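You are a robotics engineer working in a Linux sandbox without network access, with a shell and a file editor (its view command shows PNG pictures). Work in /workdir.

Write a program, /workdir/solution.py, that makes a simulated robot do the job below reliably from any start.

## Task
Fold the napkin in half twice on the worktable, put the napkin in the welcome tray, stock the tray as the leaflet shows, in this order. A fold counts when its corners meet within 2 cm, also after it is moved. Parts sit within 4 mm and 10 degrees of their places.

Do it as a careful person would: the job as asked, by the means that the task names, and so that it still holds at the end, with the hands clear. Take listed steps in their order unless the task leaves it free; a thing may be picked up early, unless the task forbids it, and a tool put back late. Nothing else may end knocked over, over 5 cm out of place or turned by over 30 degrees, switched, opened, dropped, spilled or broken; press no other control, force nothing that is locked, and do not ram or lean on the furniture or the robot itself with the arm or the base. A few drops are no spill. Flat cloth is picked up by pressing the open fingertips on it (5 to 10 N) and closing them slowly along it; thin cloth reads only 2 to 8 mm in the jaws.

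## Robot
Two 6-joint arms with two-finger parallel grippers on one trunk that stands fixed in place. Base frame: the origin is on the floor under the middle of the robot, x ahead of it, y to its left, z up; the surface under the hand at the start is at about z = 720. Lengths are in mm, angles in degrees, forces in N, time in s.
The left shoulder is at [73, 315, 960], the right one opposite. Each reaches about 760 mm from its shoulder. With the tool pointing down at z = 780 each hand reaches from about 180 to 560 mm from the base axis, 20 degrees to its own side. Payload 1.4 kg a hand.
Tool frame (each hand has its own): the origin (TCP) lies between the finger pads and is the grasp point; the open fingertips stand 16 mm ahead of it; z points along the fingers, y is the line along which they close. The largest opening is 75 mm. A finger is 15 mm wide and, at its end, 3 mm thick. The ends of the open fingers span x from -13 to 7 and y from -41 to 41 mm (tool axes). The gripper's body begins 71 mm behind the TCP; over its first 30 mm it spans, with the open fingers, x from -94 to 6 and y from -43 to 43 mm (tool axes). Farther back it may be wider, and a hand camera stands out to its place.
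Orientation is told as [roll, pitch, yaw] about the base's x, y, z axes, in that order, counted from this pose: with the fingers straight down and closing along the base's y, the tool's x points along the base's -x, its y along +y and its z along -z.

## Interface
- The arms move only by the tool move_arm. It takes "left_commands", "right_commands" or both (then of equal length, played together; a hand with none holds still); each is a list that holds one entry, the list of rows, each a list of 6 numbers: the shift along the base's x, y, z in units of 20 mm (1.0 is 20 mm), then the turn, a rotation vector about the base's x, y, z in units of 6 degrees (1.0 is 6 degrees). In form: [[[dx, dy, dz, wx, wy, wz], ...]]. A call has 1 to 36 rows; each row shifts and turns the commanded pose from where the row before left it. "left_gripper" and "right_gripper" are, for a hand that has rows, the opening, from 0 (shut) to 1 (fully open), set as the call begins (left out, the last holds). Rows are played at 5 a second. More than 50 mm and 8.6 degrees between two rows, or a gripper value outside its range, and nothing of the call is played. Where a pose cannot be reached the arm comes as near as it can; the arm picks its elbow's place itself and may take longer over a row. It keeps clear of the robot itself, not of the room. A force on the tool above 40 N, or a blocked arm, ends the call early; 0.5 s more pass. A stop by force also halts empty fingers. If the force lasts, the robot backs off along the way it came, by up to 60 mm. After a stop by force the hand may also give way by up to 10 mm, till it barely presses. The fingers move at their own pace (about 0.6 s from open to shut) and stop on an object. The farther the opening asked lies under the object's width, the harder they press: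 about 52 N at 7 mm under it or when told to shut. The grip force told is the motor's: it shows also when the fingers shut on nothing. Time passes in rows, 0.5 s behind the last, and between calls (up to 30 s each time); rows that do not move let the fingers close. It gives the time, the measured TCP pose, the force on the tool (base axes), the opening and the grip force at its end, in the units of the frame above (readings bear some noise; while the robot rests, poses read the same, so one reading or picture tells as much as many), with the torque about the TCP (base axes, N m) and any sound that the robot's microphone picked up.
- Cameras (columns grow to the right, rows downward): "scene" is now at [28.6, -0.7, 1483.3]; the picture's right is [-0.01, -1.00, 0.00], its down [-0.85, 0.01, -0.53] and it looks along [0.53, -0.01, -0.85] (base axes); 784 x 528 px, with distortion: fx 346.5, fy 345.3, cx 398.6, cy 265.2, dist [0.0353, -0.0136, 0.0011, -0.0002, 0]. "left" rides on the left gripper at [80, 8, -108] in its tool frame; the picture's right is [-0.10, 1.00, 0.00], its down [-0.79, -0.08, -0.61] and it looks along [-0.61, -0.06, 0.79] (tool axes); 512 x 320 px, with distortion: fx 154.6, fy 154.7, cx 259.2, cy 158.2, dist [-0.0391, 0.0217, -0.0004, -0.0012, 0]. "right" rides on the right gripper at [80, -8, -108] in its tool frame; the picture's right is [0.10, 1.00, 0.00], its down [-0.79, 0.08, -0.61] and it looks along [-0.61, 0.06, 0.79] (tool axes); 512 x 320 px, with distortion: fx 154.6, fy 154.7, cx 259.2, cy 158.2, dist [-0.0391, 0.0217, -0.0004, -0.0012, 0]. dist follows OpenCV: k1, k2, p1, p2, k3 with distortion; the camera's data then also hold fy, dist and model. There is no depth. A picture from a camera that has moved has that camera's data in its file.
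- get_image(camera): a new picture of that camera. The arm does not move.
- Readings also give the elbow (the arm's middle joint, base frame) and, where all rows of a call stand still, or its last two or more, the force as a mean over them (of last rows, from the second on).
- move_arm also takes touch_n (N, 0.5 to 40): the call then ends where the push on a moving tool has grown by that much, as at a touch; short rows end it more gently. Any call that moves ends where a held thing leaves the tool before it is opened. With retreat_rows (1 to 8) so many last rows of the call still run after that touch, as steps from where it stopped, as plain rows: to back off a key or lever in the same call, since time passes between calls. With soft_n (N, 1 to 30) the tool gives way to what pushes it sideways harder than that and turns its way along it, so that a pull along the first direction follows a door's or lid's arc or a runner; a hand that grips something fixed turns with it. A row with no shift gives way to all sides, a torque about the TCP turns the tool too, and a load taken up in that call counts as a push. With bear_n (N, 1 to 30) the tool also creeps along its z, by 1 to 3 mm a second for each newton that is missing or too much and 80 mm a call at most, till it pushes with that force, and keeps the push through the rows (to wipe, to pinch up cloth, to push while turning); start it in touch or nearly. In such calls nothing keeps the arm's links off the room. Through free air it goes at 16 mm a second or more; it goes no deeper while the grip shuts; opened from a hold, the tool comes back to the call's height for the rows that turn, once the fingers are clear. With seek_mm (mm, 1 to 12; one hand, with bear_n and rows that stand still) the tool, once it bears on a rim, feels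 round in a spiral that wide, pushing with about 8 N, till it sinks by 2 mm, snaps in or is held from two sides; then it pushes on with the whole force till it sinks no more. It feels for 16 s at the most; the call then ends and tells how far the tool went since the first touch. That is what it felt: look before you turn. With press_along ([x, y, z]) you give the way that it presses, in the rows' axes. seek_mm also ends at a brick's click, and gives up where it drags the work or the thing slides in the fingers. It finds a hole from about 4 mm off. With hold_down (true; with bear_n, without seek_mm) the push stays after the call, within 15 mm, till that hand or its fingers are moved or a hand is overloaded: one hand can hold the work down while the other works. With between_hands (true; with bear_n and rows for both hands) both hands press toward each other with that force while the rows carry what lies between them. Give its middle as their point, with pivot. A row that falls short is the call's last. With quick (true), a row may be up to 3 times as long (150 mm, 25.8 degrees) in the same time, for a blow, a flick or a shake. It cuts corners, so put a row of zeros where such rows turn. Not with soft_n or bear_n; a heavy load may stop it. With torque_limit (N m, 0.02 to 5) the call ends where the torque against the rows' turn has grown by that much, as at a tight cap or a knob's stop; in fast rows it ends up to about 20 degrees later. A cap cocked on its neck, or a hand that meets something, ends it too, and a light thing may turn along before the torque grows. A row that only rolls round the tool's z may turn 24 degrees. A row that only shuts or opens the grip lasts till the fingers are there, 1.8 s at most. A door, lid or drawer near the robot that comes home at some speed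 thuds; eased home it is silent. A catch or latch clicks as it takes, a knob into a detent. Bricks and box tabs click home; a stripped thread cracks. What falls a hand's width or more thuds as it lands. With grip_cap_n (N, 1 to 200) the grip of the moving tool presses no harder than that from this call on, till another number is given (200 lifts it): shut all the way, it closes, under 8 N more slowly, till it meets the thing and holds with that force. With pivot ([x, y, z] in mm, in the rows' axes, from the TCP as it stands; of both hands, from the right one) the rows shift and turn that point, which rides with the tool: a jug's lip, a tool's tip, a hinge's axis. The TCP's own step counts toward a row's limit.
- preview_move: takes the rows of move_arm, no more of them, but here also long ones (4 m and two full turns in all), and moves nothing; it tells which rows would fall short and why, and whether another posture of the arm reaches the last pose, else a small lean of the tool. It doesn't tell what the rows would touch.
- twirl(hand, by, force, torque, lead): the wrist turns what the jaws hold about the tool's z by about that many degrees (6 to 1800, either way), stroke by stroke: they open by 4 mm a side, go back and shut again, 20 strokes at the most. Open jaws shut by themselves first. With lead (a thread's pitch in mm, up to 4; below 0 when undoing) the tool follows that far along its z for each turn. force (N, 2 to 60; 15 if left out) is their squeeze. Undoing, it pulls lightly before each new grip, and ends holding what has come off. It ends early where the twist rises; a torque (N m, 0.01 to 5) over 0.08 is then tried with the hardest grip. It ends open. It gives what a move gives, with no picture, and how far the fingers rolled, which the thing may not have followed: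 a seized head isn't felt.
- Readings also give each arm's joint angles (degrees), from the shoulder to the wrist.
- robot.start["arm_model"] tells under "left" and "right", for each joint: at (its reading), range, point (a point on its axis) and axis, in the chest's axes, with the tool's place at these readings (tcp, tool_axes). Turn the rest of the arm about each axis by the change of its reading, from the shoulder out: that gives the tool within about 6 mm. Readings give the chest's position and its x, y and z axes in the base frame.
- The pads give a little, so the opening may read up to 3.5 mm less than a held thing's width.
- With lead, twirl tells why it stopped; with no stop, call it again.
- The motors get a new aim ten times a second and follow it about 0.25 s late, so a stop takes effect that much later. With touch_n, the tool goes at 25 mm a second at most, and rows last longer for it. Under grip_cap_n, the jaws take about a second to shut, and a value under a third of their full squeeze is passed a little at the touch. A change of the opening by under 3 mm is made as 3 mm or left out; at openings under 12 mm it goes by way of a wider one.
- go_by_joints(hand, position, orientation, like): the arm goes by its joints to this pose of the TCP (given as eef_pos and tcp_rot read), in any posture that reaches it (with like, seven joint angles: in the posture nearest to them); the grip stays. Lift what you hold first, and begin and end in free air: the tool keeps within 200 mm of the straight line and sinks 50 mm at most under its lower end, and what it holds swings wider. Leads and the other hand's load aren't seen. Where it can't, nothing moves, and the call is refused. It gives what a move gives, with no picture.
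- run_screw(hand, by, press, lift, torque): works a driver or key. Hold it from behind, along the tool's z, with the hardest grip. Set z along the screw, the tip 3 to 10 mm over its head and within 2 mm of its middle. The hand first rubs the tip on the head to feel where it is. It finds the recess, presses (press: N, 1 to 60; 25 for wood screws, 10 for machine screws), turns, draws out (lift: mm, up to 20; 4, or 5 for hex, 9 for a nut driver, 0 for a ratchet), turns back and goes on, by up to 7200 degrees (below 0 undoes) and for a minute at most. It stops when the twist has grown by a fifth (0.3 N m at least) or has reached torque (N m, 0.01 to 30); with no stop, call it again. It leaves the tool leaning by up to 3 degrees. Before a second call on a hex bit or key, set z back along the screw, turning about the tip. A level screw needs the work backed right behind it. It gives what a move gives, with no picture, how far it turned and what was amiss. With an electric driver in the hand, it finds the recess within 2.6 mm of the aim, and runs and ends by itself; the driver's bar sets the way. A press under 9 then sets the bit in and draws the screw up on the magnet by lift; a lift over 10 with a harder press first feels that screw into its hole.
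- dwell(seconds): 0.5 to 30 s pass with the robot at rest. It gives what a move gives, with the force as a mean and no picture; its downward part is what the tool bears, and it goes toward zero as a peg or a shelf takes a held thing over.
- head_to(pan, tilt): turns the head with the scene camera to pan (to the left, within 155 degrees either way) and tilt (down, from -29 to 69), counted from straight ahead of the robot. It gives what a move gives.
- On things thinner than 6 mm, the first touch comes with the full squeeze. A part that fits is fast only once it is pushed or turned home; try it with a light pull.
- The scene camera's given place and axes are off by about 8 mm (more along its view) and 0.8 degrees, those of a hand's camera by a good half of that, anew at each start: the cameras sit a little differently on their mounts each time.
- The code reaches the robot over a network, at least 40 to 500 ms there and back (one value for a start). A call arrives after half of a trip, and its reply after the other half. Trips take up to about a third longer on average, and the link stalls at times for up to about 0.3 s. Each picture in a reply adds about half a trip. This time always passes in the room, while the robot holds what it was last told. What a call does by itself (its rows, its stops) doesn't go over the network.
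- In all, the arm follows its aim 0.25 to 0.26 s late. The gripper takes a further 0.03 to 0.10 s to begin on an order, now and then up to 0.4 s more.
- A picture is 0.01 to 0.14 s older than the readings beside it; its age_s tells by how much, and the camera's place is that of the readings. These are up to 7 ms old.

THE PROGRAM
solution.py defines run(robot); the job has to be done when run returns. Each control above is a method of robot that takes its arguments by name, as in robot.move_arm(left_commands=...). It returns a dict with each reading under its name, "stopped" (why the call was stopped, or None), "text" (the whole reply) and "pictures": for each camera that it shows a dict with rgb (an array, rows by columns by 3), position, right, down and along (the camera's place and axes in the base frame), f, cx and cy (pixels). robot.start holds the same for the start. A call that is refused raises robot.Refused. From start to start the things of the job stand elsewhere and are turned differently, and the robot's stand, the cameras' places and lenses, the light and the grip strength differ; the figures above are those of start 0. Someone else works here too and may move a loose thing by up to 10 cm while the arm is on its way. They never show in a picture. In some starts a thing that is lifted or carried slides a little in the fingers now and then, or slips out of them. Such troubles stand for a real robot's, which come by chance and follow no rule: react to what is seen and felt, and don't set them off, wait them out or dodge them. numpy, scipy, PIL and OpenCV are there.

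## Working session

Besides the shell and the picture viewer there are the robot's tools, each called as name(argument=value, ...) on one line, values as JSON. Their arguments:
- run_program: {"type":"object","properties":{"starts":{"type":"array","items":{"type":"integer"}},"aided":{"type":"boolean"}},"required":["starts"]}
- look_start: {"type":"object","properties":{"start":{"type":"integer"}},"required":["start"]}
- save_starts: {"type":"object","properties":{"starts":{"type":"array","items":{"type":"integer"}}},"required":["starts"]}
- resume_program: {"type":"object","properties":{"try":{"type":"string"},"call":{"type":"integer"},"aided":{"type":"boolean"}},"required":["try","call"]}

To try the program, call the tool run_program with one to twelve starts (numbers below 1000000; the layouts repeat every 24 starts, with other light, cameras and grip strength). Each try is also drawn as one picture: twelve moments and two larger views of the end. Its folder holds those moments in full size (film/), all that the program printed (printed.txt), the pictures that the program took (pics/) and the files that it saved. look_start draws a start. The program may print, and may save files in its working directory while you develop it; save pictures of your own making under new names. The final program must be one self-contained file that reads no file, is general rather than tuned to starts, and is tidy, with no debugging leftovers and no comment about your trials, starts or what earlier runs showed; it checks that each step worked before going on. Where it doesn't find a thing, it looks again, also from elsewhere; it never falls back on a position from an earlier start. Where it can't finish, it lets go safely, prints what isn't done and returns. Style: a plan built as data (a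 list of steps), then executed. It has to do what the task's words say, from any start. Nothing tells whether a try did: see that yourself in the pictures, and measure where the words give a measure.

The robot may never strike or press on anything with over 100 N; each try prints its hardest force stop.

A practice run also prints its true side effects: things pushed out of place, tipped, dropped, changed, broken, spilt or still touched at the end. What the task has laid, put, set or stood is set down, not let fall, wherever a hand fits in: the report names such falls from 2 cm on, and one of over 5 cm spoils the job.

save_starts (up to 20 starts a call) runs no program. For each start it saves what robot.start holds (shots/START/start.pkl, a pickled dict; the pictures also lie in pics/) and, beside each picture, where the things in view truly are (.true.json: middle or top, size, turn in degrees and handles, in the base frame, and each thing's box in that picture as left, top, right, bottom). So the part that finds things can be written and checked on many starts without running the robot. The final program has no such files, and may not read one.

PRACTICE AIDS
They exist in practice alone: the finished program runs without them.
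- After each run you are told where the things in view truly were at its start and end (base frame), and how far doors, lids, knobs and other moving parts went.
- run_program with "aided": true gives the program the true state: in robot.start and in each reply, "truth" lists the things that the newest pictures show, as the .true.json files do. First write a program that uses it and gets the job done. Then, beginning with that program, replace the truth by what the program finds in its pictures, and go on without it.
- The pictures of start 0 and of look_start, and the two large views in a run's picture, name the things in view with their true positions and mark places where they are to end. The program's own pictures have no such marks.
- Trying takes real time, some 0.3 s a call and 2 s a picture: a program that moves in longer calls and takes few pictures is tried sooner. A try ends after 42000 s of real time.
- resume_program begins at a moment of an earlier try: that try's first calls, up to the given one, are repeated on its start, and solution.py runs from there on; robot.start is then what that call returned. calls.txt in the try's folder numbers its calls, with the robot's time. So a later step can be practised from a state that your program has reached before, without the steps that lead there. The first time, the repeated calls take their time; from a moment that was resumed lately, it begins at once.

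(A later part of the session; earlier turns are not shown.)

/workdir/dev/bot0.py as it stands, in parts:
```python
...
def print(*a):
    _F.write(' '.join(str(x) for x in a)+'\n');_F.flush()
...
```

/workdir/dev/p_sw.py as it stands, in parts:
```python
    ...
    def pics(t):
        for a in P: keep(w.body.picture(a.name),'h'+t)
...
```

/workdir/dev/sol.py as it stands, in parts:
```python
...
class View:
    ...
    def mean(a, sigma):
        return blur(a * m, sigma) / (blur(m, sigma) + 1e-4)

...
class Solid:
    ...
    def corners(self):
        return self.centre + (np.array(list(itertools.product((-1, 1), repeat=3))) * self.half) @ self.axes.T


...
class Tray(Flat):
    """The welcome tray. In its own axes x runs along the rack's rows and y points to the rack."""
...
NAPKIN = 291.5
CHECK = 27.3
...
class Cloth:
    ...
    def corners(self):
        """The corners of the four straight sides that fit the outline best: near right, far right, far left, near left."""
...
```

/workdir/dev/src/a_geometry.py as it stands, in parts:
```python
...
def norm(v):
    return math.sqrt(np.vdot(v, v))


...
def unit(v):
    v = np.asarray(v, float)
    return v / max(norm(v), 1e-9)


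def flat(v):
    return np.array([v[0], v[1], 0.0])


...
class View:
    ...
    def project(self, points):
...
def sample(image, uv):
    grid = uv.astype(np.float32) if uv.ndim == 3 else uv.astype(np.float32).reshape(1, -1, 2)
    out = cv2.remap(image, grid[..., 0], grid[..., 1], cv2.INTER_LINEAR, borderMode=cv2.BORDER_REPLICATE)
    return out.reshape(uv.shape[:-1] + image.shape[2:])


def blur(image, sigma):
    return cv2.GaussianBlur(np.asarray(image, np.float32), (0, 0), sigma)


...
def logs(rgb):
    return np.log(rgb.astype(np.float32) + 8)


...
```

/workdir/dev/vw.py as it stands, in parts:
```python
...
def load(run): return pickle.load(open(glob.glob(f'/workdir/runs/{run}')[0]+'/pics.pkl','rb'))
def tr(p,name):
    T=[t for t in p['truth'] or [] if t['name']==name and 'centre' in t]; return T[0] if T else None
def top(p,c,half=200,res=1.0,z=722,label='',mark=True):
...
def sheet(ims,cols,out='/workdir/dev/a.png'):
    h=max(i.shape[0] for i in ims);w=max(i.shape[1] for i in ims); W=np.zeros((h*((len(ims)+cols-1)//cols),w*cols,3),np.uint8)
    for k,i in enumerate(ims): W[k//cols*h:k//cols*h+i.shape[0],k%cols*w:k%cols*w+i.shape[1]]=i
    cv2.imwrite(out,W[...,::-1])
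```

```bash
cd /workdir/dev; sed -n '/^def fit_edges/,/^def /p' src/e_models.py | cut -c1-200; grep -n "^class\|^def\|    def \|^[A-Z_]* = " src/e_models.py src/a_geometry.py | cut -c1-190; cat vw.py | cut -c1-220; cat sub.py
```

```text
def fit_edges(view, edges, pose, spread, axes=np.eye(3), reaches=(4, 3, 2.5, 2, 1.5, 1.5), hidden_by=None):
    """Moves a thing till its edges lie on those of a picture. `spread` is how far it may be from `pose`, in mm and
    degrees along and about `axes`. Returns the pose and the share of the edges that are found."""
    image, frame = blur(view.rgb, 0.6), np.kron(np.eye(2), axes)
    scale, step = np.r_[spread[:3], np.radians(spread[3:])], np.zeros(6)

    def pixels(step, points=edges[:, 0]):
        p, R = nudged(pose, frame @ (step * scale))
        return view.project(p + points @ R.T)

    for reach in reaches:
        uv = pixels(step)
        along = pixels(step, edges[:, 0] + edges[:, 1]) - uv
        long = np.linalg.norm(along, axis=1) + 1e-6
        across = along[:, ::-1] * [1, -1] / long[:, None]
        s = np.arange(-reach - 1, reach + 1.1, 0.25)
        colours = np.mean([sample(image, (uv + k * along / long[:, None])[:, None] + s[:, None] * across[:, None]) for k in (-1, 0, 1)], axis=0)
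        slope = np.gradient(colours, 0.25, axis=1)
        slope = np.linalg.norm(slope - 0.6 * slope.mean(-1, keepdims=True), axis=-1)
        slope = ndimage.gaussian_filter1d(slope, 1.5, axis=1) / np.sqrt(colours.mean((1, 2)) + 20)[:, None]
        peaks = (slope >= ndimage.maximum_filter1d(slope, 5, axis=1)) * (np.abs(s) <= reach)
        best = (peaks * np.sqrt(slope) * np.exp(-(s / reach) ** 2)).argmax(1).clip(1, len(s) - 2)
        a, b, c = (slope[np.arange(len(uv)), best + k] for k in (-1, 0, 1))
        gap = s[best] + 0.125 * np.clip((c - a) / np.maximum(2 * b - a - c, 1e-6), -1, 1)
        usable = view.shows(uv, 4) & (True if hidden_by is None else sample(hidden_by.astype(np.float32), uv) < 0.5)
        clear = np.clip(b / 0.4 - 0.25, 0, 1) * peaks.any(1) * usable
        J = np.array([((pixels(step + 0.01 * d) - uv) * across).sum(1) / 0.01 for d in np.eye(6)]).T
        change = np.zeros(6)
        for _ in range(4):
            w = clear * long / (1 + ((gap - J @ change) / (0.3 * reach)) ** 2)
            change = np.linalg.solve(J.T * w @ J + np.eye(6), J.T @ (w * gap) - step)
        step += change
    found = (clear * long * (np.abs(gap - J @ change) < 0.7)).sum() / max((long * usable).sum(), 1)
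    return nudged(pose, frame @ (step * scale)), found
src/e_models.py:5:COLOURS = {
src/e_models.py:16:def tints(rgb):
src/e_models.py:21:class Votes:
src/e_models.py:24:    def __init__(self, view, table, around=0, ignored=None, felt=False):
src/e_models.py:37:    def density(self, mean, spread):
src/e_models.py:42:    def __getitem__(self, colour):
src/e_models.py:51:    def borders(self):
src/e_models.py:58:    def outlines(self, edges, places, R):
src/e_models.py:65:    def without(self, pixels):
src/e_models.py:72:    def scores(self, skin, places, R):
src/e_models.py:78:    def peaks(self, colours, points, size, count):
src/e_models.py:86:    def search(self, model, posed, middle, reach, step, yaws, edge_width=0.0):
src/e_models.py:91:        def best(places, yaw, grain):
src/e_models.py:99:        def grid(reach, step):
src/e_models.py:111:class Skin:
src/e_models.py:118:def joined(skins):
src/e_models.py:122:def patch(outline, origin, a, b, colour, step):
src/e_models.py:133:def rectangle(left, right, low, high):
src/e_models.py:137:def circle(radius, step):
src/e_models.py:143:def strokes(corners, step):
src/e_models.py:151:class Kind:
src/e_models.py:165:    def widest(self):
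src/e_models.py:169:    def height(self):
src/e_models.py:173:    def colours(self):
src/e_models.py:176:    def radius(self, z):
src/e_models.py:179:    def contains(self, points):
src/e_models.py:187:    def unhidden(self, points, eye):
src/e_models.py:192:    def whole_skin(self, step):
src/e_models.py:209:    def skin(self, eye, step):
src/e_models.py:215:    def edges(self, eye, step=2.0):
src/e_models.py:233:def jar(name, jam, lid):
src/e_models.py:238:LOBE = [(0, 26), (14, 38), (18.5, 44), (19, 51), (15.5, 57.5), (9, 60), (3, 58), (0, 55.5)]
src/e_models.py:239:FLASK = Kind('flask', [(0, 0, 'brown'), (0, 19.5, 'brown'), (29, 20, 'brown'), (64.5, 20, 'label'), (78, 19.7, 'brown'), (94, 9.3, 'brown'),
src/e_models.py:241:CRANBERRY = jar('cranberry jar', 'crimson', 'red')
src/e_models.py:242:APRICOT = jar('apricot jar', 'orange', 'orange')
src/e_models.py:243:HONEY = jar('honey jar', 'amber', 'yellow')
src/e_models.py:244:CUP = Kind('cup', [(0, 0, 'pewter'), (0, 14.3, 'pewter'), (44, 17.9, 'pewter'), (44, 16.5, 'pewter'), (44, 0, 'hollow')],
src/e_models.py:246:BELL = Kind('bell', [(0, 0, 'brass'), (0, 15.7, 'brass'), (24, 15.6, 'brass'), (40, 9.3, 'brass'), (40, 0, 'brass')], (16, 90),
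src/e_models.py:248:HEART = Kind('heart', [(0, 0, 'peg'), (0, 11, 'peg'), (22, 11, 'peg'), (22, 0, 'peg')], (14.5, 99),
src/e_models.py:252:def nudged(pose, step):
src/e_models.py:256:def fit_edges(view, edges, pose, spread, axes=np.eye(3), reaches=(4, 3, 2.5, 2, 1.5, 1.5), hidden_by=None):
src/e_models.py:262:    def pixels(step, points=edges[:, 0]):
src/a_geometry.py:24:DOWN = np.diag([-1.0, 1.0, -1.0])
src/a_geometry.py:25:JOINTS = [0, 1, 3, 4, 5, 6]
src/a_geometry.py:28:class Trouble(Exception):
src/a_geometry.py:32:def first(candidates, complaint):
src/a_geometry.py:40:def norm(v):
src/a_geometry.py:44:def clamp(value, low=-1.0, high=1.0):
src/a_geometry.py:48:def unit(v):
src/a_geometry.py:53:def flat(v):
src/a_geometry.py:57:def at_height(p, z):
src/a_geometry.py:61:def heading(degrees):
src/a_geometry.py:65:def bearing(v):
src/a_geometry.py:69:def wrap(degrees, period=360.0):
src/a_geometry.py:73:def turn(vector):
src/a_geometry.py:77:def turn_of(R):
src/a_geometry.py:81:def angle_between(R, S):
src/a_geometry.py:85:def tool(yaw, lean=0.0, roll=0.0):
src/a_geometry.py:90:def blend(a, b, t):
src/a_geometry.py:94:def shifted(pose, by):
src/a_geometry.py:98:class Chain:
src/a_geometry.py:101:    def __init__(self, model, chest):
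src/a_geometry.py:118:    def frames(self, q):
src/a_geometry.py:128:    def pose(self, q):
src/a_geometry.py:131:    def nearest(self, pose, q, margin=4.0):
src/a_geometry.py:133:        def gaps(q):
src/a_geometry.py:140:    def solve(self, pose, margin=2.0):
src/a_geometry.py:160:class View:
src/a_geometry.py:163:    def __init__(self, picture):
src/a_geometry.py:171:    def placed(self, p, R):
src/a_geometry.py:176:    def moved(self, shift, spin=np.zeros(3)):
src/a_geometry.py:179:    def project(self, points):
src/a_geometry.py:190:    def rays(self, uv):
src/a_geometry.py:195:    def on_plane(self, uv, z):
src/a_geometry.py:199:    def shows(self, uv, pad=2):
src/a_geometry.py:204:def sample(image, uv):
src/a_geometry.py:210:def blur(image, sigma):
src/a_geometry.py:214:def local_mean(image, mask, sigma):
src/a_geometry.py:218:def logs(rgb):
src/a_geometry.py:222:def disc(radius):
src/a_geometry.py:226:def grow(mask, radius):
src/a_geometry.py:230:def shrink(mask, radius):
import sys,pickle,glob; sys.path.insert(0,'/workdir/dev')
from sol import *
def load(run): return pickle.load(open(glob.glob(f'/workdir/runs/{run}')[0]+'/pics.pkl','rb'))
def tr(p,name):
    T=[t for t in p['truth'] or [] if t['name']==name and 'centre' in t]; return T[0] if T else None
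def top(p,c,half=200,res=1.0,z=722,label='',mark=True):
    s=np.arange(half,-half,-res); x,y=np.meshgrid(c[0]+s,c[1]+s,indexing='ij'); v=p['view']
    P=np.stack([x,y,np.full(x.shape,z)],-1); uv=v.project(P)
    im=cv2.remap(v.rgb,uv[...,0].astype('f4'),uv[...,1].astype('f4'),cv2.INTER_CUBIC)
    t=tr(p,'napkin')
    if t and mark:
        for i,k in enumerate(t['own_corners']):
            k=v.p+(np.array(k)-v.p)*(z-v.p[2])/(k[2]-v.p[2]); q=(int((c[1]+half-k[1])/res),int((c[0]+half-k[0])/res))
            cv2.circle(im,q,3,(0,0,255),-1); cv2.putText(im,str(i),(q[0]+5,q[1]),0,.5,(0,0,255),1)
    cv2.putText(im,label,(3,14),0,.5,(0,90,0),2); return im
def sheet(ims,cols,out='/workdir/dev/a.png'):
    h=max(i.shape[0] for i in ims);w=max(i.shape[1] for i in ims); W=np.zeros((h*((len(ims)+cols-1)//cols),w*cols,3),np.uint8)
    for k,i in enumerate(ims): W[k//cols*h:k//cols*h+i.shape[0],k%cols*w:k%cols*w+i.shape[1]]=i
    cv2.imwrite(out,W[...,::-1])
def sub(f,*pairs):
    s=open(f).read()
    for a,b in pairs:
        assert s.count(a)==1,(a,s.count(a)); s=s.replace(a,b)
    open(f,'w').write(s)
```

```bash
cd /workdir/dev; ls /workdir/runs | cut -c1-3 | uniq -c | tail -32 | tr '\n' ' '; python - <<'E'
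from vw import *
for r in sorted(glob.glob('/workdir/runs/07[23]_*'))[:3]:
    P=pickle.load(open(r+'/pics.pkl','rb'))
    print(r,[(p['n'],p['tag'],p.get('what')) for p in P][-14:])
    print([list(p.keys()) for p in P if p.get('what')=='pressed'][:1])
E
sed -n 160,231p src/a_geometry.py; sed -n 233,250p src/e_models.py | cut -c1-220; grep -n "pressed" p_*.py | cut -c1-300 | tail -5
```

```text
      1 052       1 053       1 054       1 055       1 056      12 057      12 058       1 059      12 060       1 061       1 062       1 063       1 064       1 065       8 066      12 067       1 068       1 069       1 070       1 071       1 072       1 073      12 074       1 075       1 076       1 077       1 078       1 079       1 080       1 081       4 082      12 083 /workdir/runs/072_start624 [(14, 'right', 'pressed'), (16, 'mid', 'shut'), (17, 'left', 'shut'), (18, 'right', 'shut'), (20, 'mid', 'lifted'), (21, 'left', 'lifted'), (22, 'right', 'lifted'), (26, 'mid', 'hang'), (27, 'left', 'hang'), (28, 'right', 'hang'), (30, 'mid', 'down'), (31, 'left', 'down'), (32, 'right', 'down'), (37, 'scene', 'fold2')]
[['n', 'view', 'tag', 'truth', 'what']]
/workdir/runs/073_start624 [(14, 'right', 'pressed'), (16, 'mid', 'shut'), (17, 'left', 'shut'), (18, 'right', 'shut'), (20, 'mid', 'lifted'), (21, 'left', 'lifted'), (22, 'right', 'lifted'), (27, 'mid', 'hang'), (28, 'left', 'hang'), (29, 'right', 'hang'), (31, 'mid', 'down'), (32, 'left', 'down'), (33, 'right', 'down'), (38, 'scene', 'fold2')]
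[['n', 'view', 'tag', 'truth', 'what']]
class View:
    """A picture with its camera."""

    def __init__(self, picture):
        self.rgb = picture['rgb']
        self.p = np.array(picture['position'], float)
        axes = np.array([picture['right'], picture['down'], picture['along']], float)
        self.R = Rotation.from_matrix(axes.T).as_matrix()
        self.K = np.array([[picture['f'], 0, picture['cx']], [0, picture['fy'], picture['cy']], [0, 0, 1.0]])
        self.dist = np.array(picture['dist'], float)

    def placed(self, p, R):
        view = copy.copy(self)
        view.p, view.R = p, R
        return view

    def moved(self, shift, spin=np.zeros(3)):
        return self.placed(self.p + shift, turn(spin) @ self.R)

    def project(self, points):
        c = (np.asarray(points, float) - self.p) @ self.R
        z = np.maximum(c[..., 2], 1e-3)
        x, y = np.clip(c[..., 0] / z, -3, 3), np.clip(c[..., 1] / z, -3, 3)
        k1, k2, p1, p2 = self.dist[:4]
        r2 = np.minimum(x * x + y * y, 4.0)
        g = 1 + k1 * r2 + k2 * r2 * r2
        u = x * g + 2 * p1 * x * y + p2 * (r2 + 2 * x * x)
        v = y * g + p1 * (r2 + 2 * y * y) + 2 * p2 * x * y
        return np.stack([u * self.K[0, 0] + self.K[0, 2], v * self.K[1, 1] + self.K[1, 2]], -1)

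    def rays(self, uv):
        uv = np.asarray(uv, float)
        n = cv2.undistortPointsIter(uv.reshape(-1, 1, 2), self.K, self.dist, None, None, (3, 20, 1e-6)).reshape(-1, 2)
        return (np.c_[n, np.ones(len(n))] @ self.R.T).reshape(uv.shape[:-1] + (3,))

    def on_plane(self, uv, z):
        d = self.rays(uv)
        return self.p + d * ((z - self.p[2]) / d[..., 2:])

    def shows(self, uv, pad=2):
        h, w = self.rgb.shape[:2]
        return (uv[..., 0] > pad) & (uv[..., 0] < w - 1 - pad) & (uv[..., 1] > pad) & (uv[..., 1] < h - 1 - pad)


def sample(image, uv):
    grid = uv.astype(np.float32) if uv.ndim == 3 else uv.astype(np.float32).reshape(1, -1, 2)
    out = cv2.remap(image, grid[..., 0], grid[..., 1], cv2.INTER_LINEAR, borderMode=cv2.BORDER_REPLICATE)
    return out.reshape(uv.shape[:-1] + image.shape[2:])


def blur(image, sigma):
    return cv2.GaussianBlur(np.asarray(image, np.float32), (0, 0), sigma)


def local_mean(image, mask, sigma):
    return blur(image * mask, sigma) / (blur(mask, sigma) + 1e-6)


def logs(rgb):
    return np.log(rgb.astype(np.float32) + 8)


def disc(radius):
    return cv2.getStructuringElement(cv2.MORPH_ELLIPSE, (2 * radius + 1, 2 * radius + 1))


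def grow(mask, radius):
    return cv2.dilate(mask.astype(np.uint8), disc(radius)) > 0


def shrink(mask, radius):
    return cv2.erode(mask.astype(np.uint8), disc(radius)) > 0
def jar(name, jam, lid):
    return Kind(name, [(0, 0, jam), (0, 19.3, jam), (13.5, 20, jam), (31, 20, 'label'), (36, 20, jam), (48, 20, lid), (48, 0, lid)],
                (20, 90), [(36, 40, 0), (14, 40, 0), (24, 48, None)])


LOBE = [(0, 26), (14, 38), (18.5, 44), (19, 51), (15.5, 57.5), (9, 60), (3, 58), (0, 55.5)]
FLASK = Kind('flask', [(0, 0, 'brown'), (0, 19.5, 'brown'), (29, 20, 'brown'), (64.5, 20, 'label'), (78, 19.7, 'brown'), (94, 9.3, 'brown'),
                       (112, 9.3, 'brown'), (112, 10, 'red'), (122, 10, 'red'), (122, 0, 'red')], (20, 90), [(66, 40, 0), (48, 40, 0), (20, 40, 0)])
CRANBERRY = jar('cranberry jar', 'crimson', 'red')
APRICOT = jar('apricot jar', 'orange', 'orange')
HONEY = jar('honey jar', 'amber', 'yellow')
CUP = Kind('cup', [(0, 0, 'pewter'), (0, 14.3, 'pewter'), (44, 17.9, 'pewter'), (44, 16.5, 'pewter'), (44, 0, 'hollow')],
           (14.5, 86), [(33, 35, 0), (14, 32, 0)], squeeze=18.0)
BELL = Kind('bell', [(0, 0, 'brass'), (0, 15.7, 'brass'), (24, 15.6, 'brass'), (40, 9.3, 'brass'), (40, 0, 'brass')], (16, 90),
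            [(50, 6, 0), (25, 31, 90), (25, 31, 0), (25, 31, 45), (25, 31, 135)], (rectangle(-8.2, 8.2, 40, 55.7), 6.0, 'green'))
HEART = Kind('heart', [(0, 0, 'peg'), (0, 11, 'peg'), (22, 11, 'peg'), (22, 0, 'peg')], (14.5, 99),
             [(46, 9, 0), (48, 38, 90), (12, 22, 90)], (LOBE + [(-x, z) for x, z in LOBE[-2:0:-1]], 9.0, 'red'))

p_lab4.py:10:        if tag in('pressed','lifted'): log('  ',tag,*[f'{x.name[0]} open {x.opening} sq {x.squeeze} off {nib_of(x.pose)-p.point} F {x.force}' for x,p in STATE['P'].items()]); return
p_lab5.py:11:        if tag in('pressed','lifted'): log('  ',tag,*[f'{x.name[0]} open {x.opening} sq {x.squeeze} off {nib_of(x.pose)-p.point} F {x.force}' for x,p in STATE['P'].items()])
p_lab6.py:11:        if tag in('pressed','lifted'): log('  ',tag,*[f'{x.name[0]} open {x.opening} sq {x.squeeze} off {nib_of(x.pose)-p.point} F {x.force}' for x,p in STATE['P'].items()])
p_lab7.py:11:        if tag in('pressed','shut','lifted') and w.stage: log('  ',tag,*[f'{x.name[0]} open {x.opening} sq {x.squeeze} off {nib_of(x.pose)-p.point} F {x.force}' for x,p in STATE['P'].items()])
p_sw.py:10:    pics('pressed')
```

```bash
cd /workdir/dev; cat > t116.py <<'E'
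from vw import *
ims=[]
for r in ('072_start624','073_start624'):
  for p in load(r):
    if p.get('what') in('pressed',) and p['tag'] in('left','right'):
        v=p['view']; sd=1 if p['tag']=='left' else -1
        CR=np.array([[-.1*sd,1,0],[-.79,-.08*sd,-.61],[-.61,-.06*sd,.79]]).T; CR=Rotation.from_matrix(CR).as_matrix()
        R=v.R@CR.T; tp=v.p-R@[80,8*sd,-108]
        m=tp+R@[8.4,0,17.8]; ac=unit(flat(R[:,1])); fw=np.cross(ac,Z); fw*=np.sign(fw@(m-v.p))
        s,d=np.meshgrid(np.arange(-55,56.,.5),np.arange(40,-25,-.5))
        uv=v.project(m+s[...,None]*ac+d[...,None]*fw); im=sample(v.rgb,uv).copy()
        L=logs(im); red=L[...,0]-L[...,1]
        out=[]
        for lo,hi in((-12,0),(0,12),(12,24),(-10,14)):
            ok=(d>lo)&(d<hi)&(np.abs(s)<42)&(L.max(-1)>4.2)
            A=np.c_[np.ones(ok.sum()),np.cos(2*np.pi*s[ok]/CHECK),np.sin(2*np.pi*s[ok]/CHECK)]
            c=np.linalg.lstsq(A,red[ok],rcond=None)[0]; out.append((round(-math.atan2(c[2],c[1])*CHECK/2/np.pi,1),round(math.hypot(c[1],c[2]),2)))
        print(r,p['tag'],m.round(1),out)
        im[:,110]=(0,0,255); im[80,:]=(0,0,255); ims.append(cv2.resize(im,None,fx=2,fy=2)); ims.append(cv2.resize(v.rgb,(444,278)))
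sheet(ims,4)
E
python t116.py
```

```text
072_start624 left [482.7 140.4 706.4] [(11.4, 0.0), (-0.1, 0.09), (-1.7, 0.09), (-0.3, 0.05)]
072_start624 right [448.4  38.9 711.7] [(5.8, 0.09), (6.5, 0.11), (4.7, 0.12), (6.1, 0.11)]
073_start624 left [482.7 143.2 707.7] [(-8.5, 0.03), (-6.2, 0.1), (-4.7, 0.11), (-6.3, 0.07)]
073_start624 right [448.4  38.7 713.6] [(5.4, 0.1), (5.5, 0.14), (5.4, 0.1), (5.5, 0.12)]
```

View /workdir/dev/a.png

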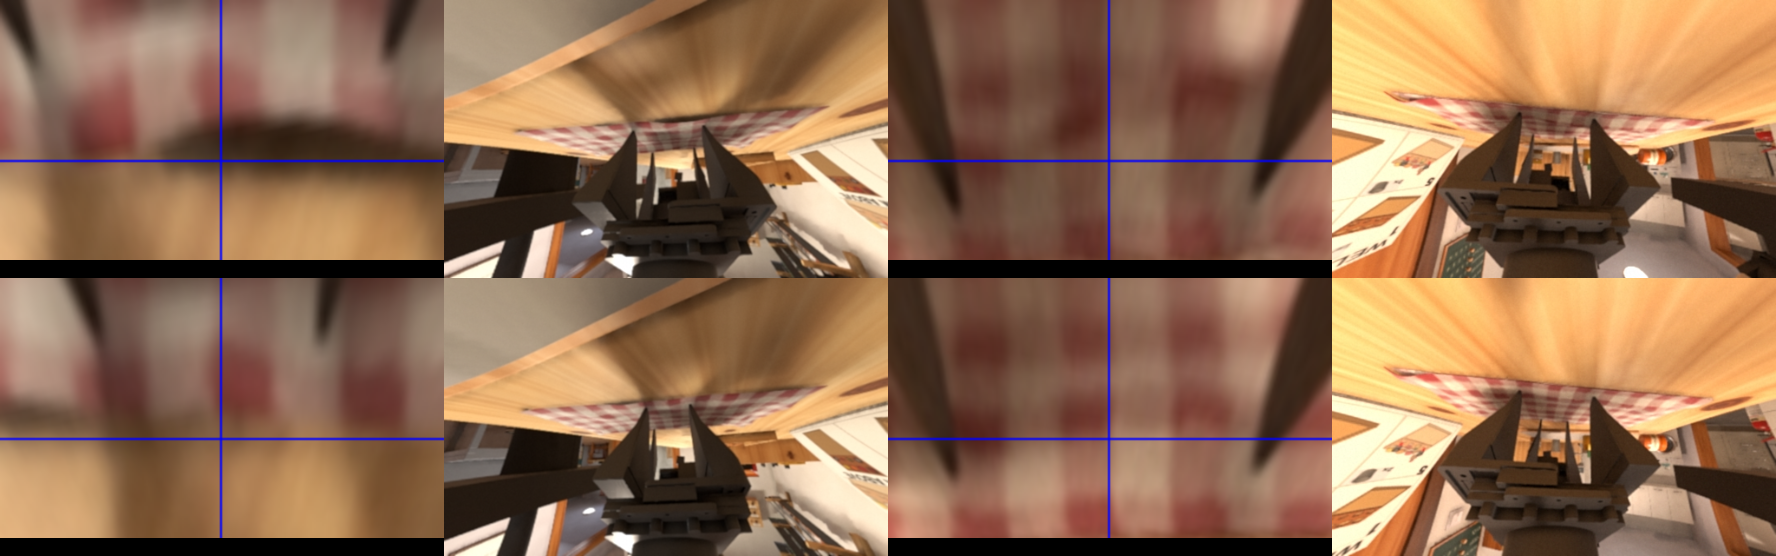

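```bash
cd /workdir/dev; cat > t117.py <<'E'
from vw import *
import hs
np.set_printoptions(precision=0,suppress=True,linewidth=220)
def order(c,grips):
    k=c.corners(); i=np.linalg.norm((k+np.roll(k,-1,0))/2-np.mean(grips,0),axis=1).argmin(); return np.roll(k,1-i,0)
def gaps(p):
    oc=np.array(tr(p,'napkin')['own_corners'],float); return oc,[round(norm(oc[i]-oc[j])) for i,j in ((0,1),(2,3),(1,2),(3,0),(0,2),(1,3))]
for r in sorted(sum([glob.glob(f'/workdir/runs/{k}_*') for k in sys.argv[1:]],[])):
    try: P=[p for p in pickle.load(open(r+'/pics.pkl','rb')) if p.get('cloth') is not None and p.get('what')]
    except Exception as e: continue
    for a,b in zip(P,P[1:]):
        if b['what']=='fold1' and a['what']=='spread':
            c=a['cloth']; k=order(c,a['grips']); oc,_=gaps(a)
            bl=np.linalg.norm(k[:,None]-c.outline,axis=-1).min(1)
            off=np.linalg.norm(k[:,None,:2]-oc[None,:,:2],axis=-1).min(1)
            s=np.linalg.norm(np.roll(k,-1,0)-k,axis=1)
            k2=order(b['cloth'],b['grips']); s2=np.linalg.norm(np.roll(k2,-1,0)-k2,axis=1); oc2,g=gaps(b)
            bl2=np.linalg.norm(k2[:,None]-b['cloth'].outline,axis=-1).min(1)
            d=[]
            for e in(k2[0],k2[3]):
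                i=np.argsort(np.linalg.norm(oc2[:,:2]-e[:2],axis=1))[:2]; i=i[np.argsort(oc2[i,2])]; v=oc2[i[1]]-oc2[i[0]]; u=unit(k2[0]-k2[1]); d.append(np.array([v@u,v@np.cross(Z,u),v[2]]))
            print(r[-12:],'A%.2f'%(c.area/NAPKIN**2),'s',s,'bl',bl,'off',off,'| s',s2,'bl',bl2[[0,3]],*d)
E
python t117.py 057 058 060 066 067 074 | cut -c1-200
```

```text
057_start241 A0.90 s [272. 287. 270. 282.] bl [5. 5. 9. 7.] off [ 5. 10. 15.  5.] | s [140. 282. 151. 291.] bl [11. 12.] [  7. -20.   1.] [-16.  18.   8.]
057_start247 A0.89 s [265. 273. 272. 296.] bl [ 4. 12. 13. 11.] off [ 3. 21.  2.  3.] | s [119. 288. 152. 288.] bl [ 7. 10.] [-9.  0.  1.] [-24. -13.   1.]
057_start258 A0.90 s [270. 272. 278. 291.] bl [ 7.  9.  4. 12.] off [ 6. 10.  6. 13.] | s [150. 290. 145. 286.] bl [5. 5.] [6. 0. 5.] [-5.  2.  1.]
057_start258 A0.90 s [273. 272. 278. 284.] bl [8. 6. 1. 6.] off [2. 9. 7. 3.] | s [145. 286. 147. 288.] bl [11.  8.] [11. -8.  8.] [ 2. -2.  2.]
058_start288 A0.93 s [277. 287. 279. 282.] bl [7. 1. 5. 1.] off [ 7.  9. 11.  5.] | s [145. 289. 151. 291.] bl [4. 7.] [-1. -2.  1.] [10. -5.  1.]
058_start288 A0.96 s [291. 284. 285. 282.] bl [ 8. 10.  2.  6.] off [ 3. 15.  2.  5.] | s [148. 289. 148. 286.] bl [8. 9.] [21. 12. 12.] [3. 5. 8.]
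058_start315 A0.91 s [268. 269. 292. 287.] bl [19.  2.  2.  9.] off [31. 14.  3.  3.] | s [145. 284. 150. 289.] bl [13.  8.] [12. 33.  3.] [-10.   4.   0.]
058_start315 A0.94 s [277. 281. 289. 291.] bl [19.  7.  9.  8.] off [19.  6.  4.  2.] | s [141. 293. 142. 288.] bl [8. 1.] [ 3. -8.  2.] [ 25. -30.   4.]
058_start315 A0.91 s [264. 286. 276. 291.] bl [21.  4.  7.  7.] off [32.  3. 10.  4.] | s [143. 287. 148. 292.] bl [10.  8.] [12. 33.  6.] [-7. 10.  0.]
058_start315 A0.93 s [274. 282. 277. 291.] bl [9. 9. 4. 8.] off [12. 12.  9.  4.] | s [139. 290. 148. 291.] bl [ 8. 10.] [-5. 16.  8.] [ 8. -6.  1.]
058_start341 A0.87 s [255. 257. 292. 289.] bl [11.  8.  4.  9.] off [ 9. 15.  6.  3.] | s [143. 284. 141. 294.] bl [6. 1.] [ 2. -7.  6.] [ 0.  0. 18.]
058_start352 A0.92 s [281. 277. 278. 286.] bl [7. 8. 8. 8.] off [ 3. 15.  3.  8.] | s [150. 286. 144. 289.] bl [7. 6.] [-21. -20.   0.] [-8. -2.  0.]
058_start369 A0.95 s [285. 283. 284. 288.] bl [ 6.  4. 11.  9.] off [1. 9. 7. 4.] | s [150. 294. 148. 289.] bl [10.  6.] [-12. -24.   1.] [-17.   5.   3.]
058_start385 A0.94 s [280. 282. 284. 289.] bl [9. 4. 3. 4.] off [3. 3. 6. 8.] | s [146. 290. 142. 292.] bl [7. 6.] [-1. -1.  1.] [10.  8. 16.]
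058_start405 A0.88 s [277. 254. 275. 292.] bl [ 7.  2.  2. 10.] off [ 5. 11. 17.  7.] | s [143. 286. 151. 289.] bl [5. 8.] [ 2. -1.  1.] [14.  3.  8.]
058_start422 A0.87 s [282. 244. 273. 291.] bl [15.  9.  6. 12.] off [ 7. 13. 14.  1.] | s [136. 284. 148. 283.] bl [20.  9.] [ 16. -24.   5.] [ 3. 20.  3.]
058_start431 A0.91 s [271. 273. 282. 285.] bl [1. 2. 5. 7.] off [ 8. 15. 13.  1.] | s [143. 286. 151. 289.] bl [3. 5.] [-12.   1.   3.] [-9.  1.  0.]
060_start480 A0.91 s [282. 285. 261. 287.] bl [ 6. 19.  2.  3.] off [11. 43. 27. 12.] | s [141. 292. 145. 289.] bl [7. 6.] [-11.  -6.   1.] [ 1. -2.  1.]
060_start503 A0.89 s [267. 276. 278. 280.] bl [ 2.  2. 13.  3.] off [3. 9. 2. 5.] | s [160. 285. 152. 290.] bl [6. 5.] [-34.   3.  11.] [-30.  11.   1.]
060_start503 A0.92 s [279. 287. 279. 283.] bl [14. 18. 27.  7.] off [10.  9. 51.  4.] | s [145. 289. 140. 293.] bl [ 7. 10.] [ -2. -13.   1.] [ 3. -3. 12.]
060_start507 A0.92 s [286. 259. 282. 296.] bl [ 8. 23.  8.  5.] off [ 4. 44.  5.  2.] | s [138. 289. 144. 284.] bl [14. 10.] [ -5. -55.   0.] [-0. -8.  2.]
060_start514 A0.93 s [265. 281. 293. 290.] bl [ 6. 17.  9.  4.] off [ 9. 18.  3.  6.] | s [152. 282. 138. 293.] bl [7. 9.] [7. 4. 6.] [-6.  6.  1.]
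060_start514 A0.86 s [274. 250. 279. 282.] bl [7. 2. 4. 7.] off [ 4.  9. 33. 24.] | s [147. 272. 147. 294.] bl [6. 5.] [-12.  -2.   0.] [-4. -1.  0.]
060_start525 A0.90 s [281. 260. 278. 290.] bl [8. 3. 6. 9.] off [ 8. 12. 10.  3.] | s [146. 283. 143. 291.] bl [8. 7.] [-2. -4.  0.] [ 2. -2.  1.]
060_start532 A0.86 s [265. 270. 262. 281.] bl [7. 7. 2. 2.] off [ 5. 10. 25.  6.] | s [141. 287. 141. 286.] bl [6. 5.] [-1.  3.  6.] [ 2.  2. 10.]
060_start546 A0.94 s [287. 273. 279. 292.] bl [9. 1. 4. 6.] off [4. 8. 7. 6.] | s [143. 287. 141. 290.] bl [3. 6.] [-4. -5.  1.] [ 0. -4.  5.]
060_start546 A0.90 s [279. 269. 281. 280.] bl [ 5.  5. 20.  4.] off [ 3. 11. 50.  4.] | s [139. 286. 147. 292.] bl [11.  8.] [-15.  11.   3.] [-1.  7.  3.]
060_start554 A0.91 s [282. 269. 275. 291.] bl [15.  2. 17. 10.] off [11. 12. 29.  2.] | s [148. 289. 144. 287.] bl [10. 11.] [-3. -6. 12.] [-12.  12.   0.]
060_start557 A0.94 s [281. 281. 283. 289.] bl [4. 4. 1. 9.] off [5. 9. 7. 3.] | s [136. 286. 147. 297.] bl [13.  8.] [-15.  20.   6.] [-4. 15. 11.]
060_start557 A0.89 s [272. 269. 279. 284.] bl [12. 11.  2.  6.] off [16. 19.  4.  2.] | s [141. 285. 143. 290.] bl [8. 5.] [-14. -18.  11.] [0. 0. 3.]
060_start567 A0.91 s [281. 268. 279. 285.] bl [5. 3. 6. 3.] off [5. 7. 5. 7.] | s [145. 288. 145. 291.] bl [8. 8.] [-2.  1.  1.] [3. 6. 8.]
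067_start624 A0.90 s [279. 268. 269. 291.] bl [9. 3. 3. 1.] off [ 4.  8. 18.  2.] | s [142. 286. 142. 289.] bl [7. 4.] [ 3. -0.  0.] [1. 2. 4.]
067_start624 A0.93 s [283. 275. 276. 291.] bl [10.  8.  2.  4.] off [ 3.  8. 11.  6.] | s [147. 290. 143. 284.] bl [7. 3.] [-12.   4.   5.] [ 0. -1.  4.]
067_start626 A0.89 s [272. 275. 270. 287.] bl [ 8. 14.  0.  1.] off [6. 6. 7. 8.] | s [144. 284. 143. 287.] bl [5. 4.] [ 4. -8. 16.] [-5. -2.  2.]
067_start626 A0.90 s [271. 262. 289. 292.] bl [10. 12.  3.  9.] off [ 8. 20.  4.  2.] | s [151. 287. 148. 294.] bl [12.  6.] [-15.  14.   1.] [-3. -8.  6.]
067_start628 A0.96 s [289. 283. 272. 298.] bl [ 9.  5. 19.  7.] off [ 2. 11. 73.  8.] | s [147. 291. 148. 288.] bl [5. 5.] [10.  6.  1.] [13.  0.  3.]
067_start632 A0.94 s [293. 276. 270. 290.] bl [11.  9.  8. 20.] off [ 5.  8. 13. 15.] | s [151. 290. 150. 289.] bl [16. 16.] [ 33. -27.   7.] [43. 31.  8.]
067_start632 A0.95 s [280. 283. 288. 289.] bl [3. 8. 1. 4.] off [3. 3. 9. 4.] | s [146. 289. 146. 286.] bl [4. 7.] [-2.  0.  0.] [ 7. 10.  7.]
067_start632 A0.89 s [273. 257. 279. 293.] bl [10.  3.  1. 10.] off [5. 6. 4. 6.] | s [149. 287. 155. 288.] bl [7. 7.] [-1. -2. 10.] [-34.  -3.   0.]
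067_start634 A0.88 s [273. 268. 271. 286.] bl [7. 4. 2. 7.] off [3. 6. 2. 6.] | s [143. 283. 143. 288.] bl [8. 3.] [-4. -9. 13.] [4. 1. 3.]
067_start634 A0.89 s [290. 247. 272. 297.] bl [ 7.  1. 13. 10.] off [ 4.  6. 39.  3.] | s [147. 280. 146. 296.] bl [7. 9.] [-1.  7.  2.] [7. 8. 2.]
067_start649 A0.95 s [285. 281. 278. 291.] bl [6. 7. 6. 5.] off [3. 3. 4. 4.] | s [144. 289. 146. 297.] bl [ 9. 15.] [-1.  2.  1.] [-12. -11.   2.]
067_start651 A0.94 s [290. 279. 277. 287.] bl [2. 6. 3. 6.] off [3. 6. 6. 5.] | s [147. 290. 146. 291.] bl [4. 4.] [ 1. -4.  1.] [-3. -2.  0.]
067_start651 A0.92 s [283. 272. 278. 288.] bl [8. 9. 0. 7.] off [ 4. 19. 10.  3.] | s [155. 290. 143. 293.] bl [15.  3.] [-34.  15.   0.] [ -1. -11.   5.]
067_start653 A0.89 s [268. 273. 273. 286.] bl [5. 9. 3. 3.] off [1. 6. 8. 2.] | s [145. 289. 162. 285.] bl [3. 4.] [22.  1.  9.] [-34.  -3.  13.]
067_start653 A0.92 s [284. 274. 277. 289.] bl [5. 5. 6. 9.] off [3. 4. 7. 5.] | s [149. 287. 147. 292.] bl [7. 7.] [-9.  1.  0.] [-6.  4.  0.]
067_start657 A0.90 s [286. 262. 269. 294.] bl [7. 2. 9. 6.] off [4. 6. 7. 1.] | s [147. 286. 143. 287.] bl [4. 5.] [10. -3.  6.] [-10.  -4.   1.]
067_start665 A0.93 s [285. 276. 283. 285.] bl [ 8.  1.  9. 15.] off [3. 6. 3. 2.] | s [147. 286. 146. 292.] bl [7. 9.] [ 1. -6.  3.] [-2.  0. 10.]
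074_start720 A0.92 s [279. 273. 282. 286.] bl [5. 2. 6. 8.] off [ 5. 14. 12.  8.] | s [144. 284. 144. 290.] bl [6. 9.] [ 5. -9.  1.] [-0. -4.  2.]
074_start722 A0.91 s [273. 282. 278. 284.] bl [2. 8. 3. 6.] off [ 7.  2. 14.  1.] | s [142. 289. 142. 287.] bl [8. 2.] [ 8. -4.  1.] [-3. -3.  3.]
074_start727 A0.93 s [282. 268. 285. 292.] bl [10.  4.  4.  4.] off [ 5. 12.  9.  2.] | s [139. 291. 148. 290.] bl [4. 4.] [-4. -5. 11.] [-6. -6.  1.]
074_start727 A0.93 s [286. 279. 269. 291.] bl [ 5.  8.  5. 10.] off [ 6.  2. 10.  5.] | s [145. 286. 152. 288.] bl [4. 4.] [ 5. -2.  1.] [9. 3. 5.]
074_start730 A0.94 s [287. 266. 288. 294.] bl [ 8. 10.  5. 11.] off [2. 9. 7. 3.] | s [144. 290. 146. 286.] bl [8. 5.] [ 1. -1. 12.] [-2. -2.  0.]
074_start734 A0.90 s [268. 272. 287. 281.] bl [ 1.  4.  4. 14.] off [8. 6. 7. 7.] | s [151. 283. 143. 287.] bl [5. 6.] [-10.  -1.   0.] [ 3. 22. 10.]
074_start745 A0.89 s [280. 264. 268. 291.] bl [7. 4. 0. 2.] off [3. 8. 3. 5.] | s [145. 282. 144. 294.] bl [ 8. 11.] [-6.  2. 15.] [-2. -7.  1.]
074_start745 A0.95 s [285. 282. 290. 284.] bl [8. 6. 2. 6.] off [6. 6. 5. 5.] | s [139. 286. 146. 285.] bl [9. 7.] [6. 0. 1.] [-3.  2.  1.]
074_start747 A0.92 s [285. 266. 274. 293.] bl [6. 2. 2. 7.] off [ 4.  8. 12.  1.] | s [142. 285. 145. 291.] bl [4. 7.] [-2. -1. 12.] [-1.  1.  2.]
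074_start747 A0.91 s [272. 267. 281. 293.] bl [6. 4. 5. 9.] off [ 2. 20.  4.  1.] | s [145. 289. 143. 286.] bl [4. 6.] [-2.  1.  0.] [ 1.  3. 10.]
074_start749 A0.95 s [291. 279. 280. 289.] bl [ 7.  4.  0. 18.] off [ 4.  3.  9. 17.] | s [144. 286. 143. 294.] bl [9. 5.] [0. 5. 3.] [-11.  19.  22.]
074_start761 A0.94 s [276. 280. 289. 289.] bl [ 7.  7. 10. 20.] off [ 3.  4.  3. 16.] | s [142. 286. 144. 289.] bl [12.  7.] [-3.  2. 18.] [-0. -1.  1.]
```

```bash
cd /workdir/dev; cat > t118.py <<'E'
from vw import *
ims=[]
for r in sorted(glob.glob('/workdir/runs/0[5-7]*_*')):
    try: P=[p for p in pickle.load(open(r+'/pics.pkl','rb')) if p.get('what')=='tray']
    except Exception as e: continue
    for p in P:
        t=tr(p,'welcome tray')
        if not t: continue
        T=Tray(np.array(t['centre'],float),t['yaw']); im=top(p,T.bed,170,1.0,733,r[-12:]); L=logs(im)
        y=blur(L[...,1]-L[...,2],1); rr=blur(L[...,0]-L[...,1],1)
        ims+=[im,np.dstack([np.clip(y*300,0,255)]*3).astype('u1')]
print(len(ims)); sheet(ims[-12:],4)
E
python t118.py
```

```text
22
```

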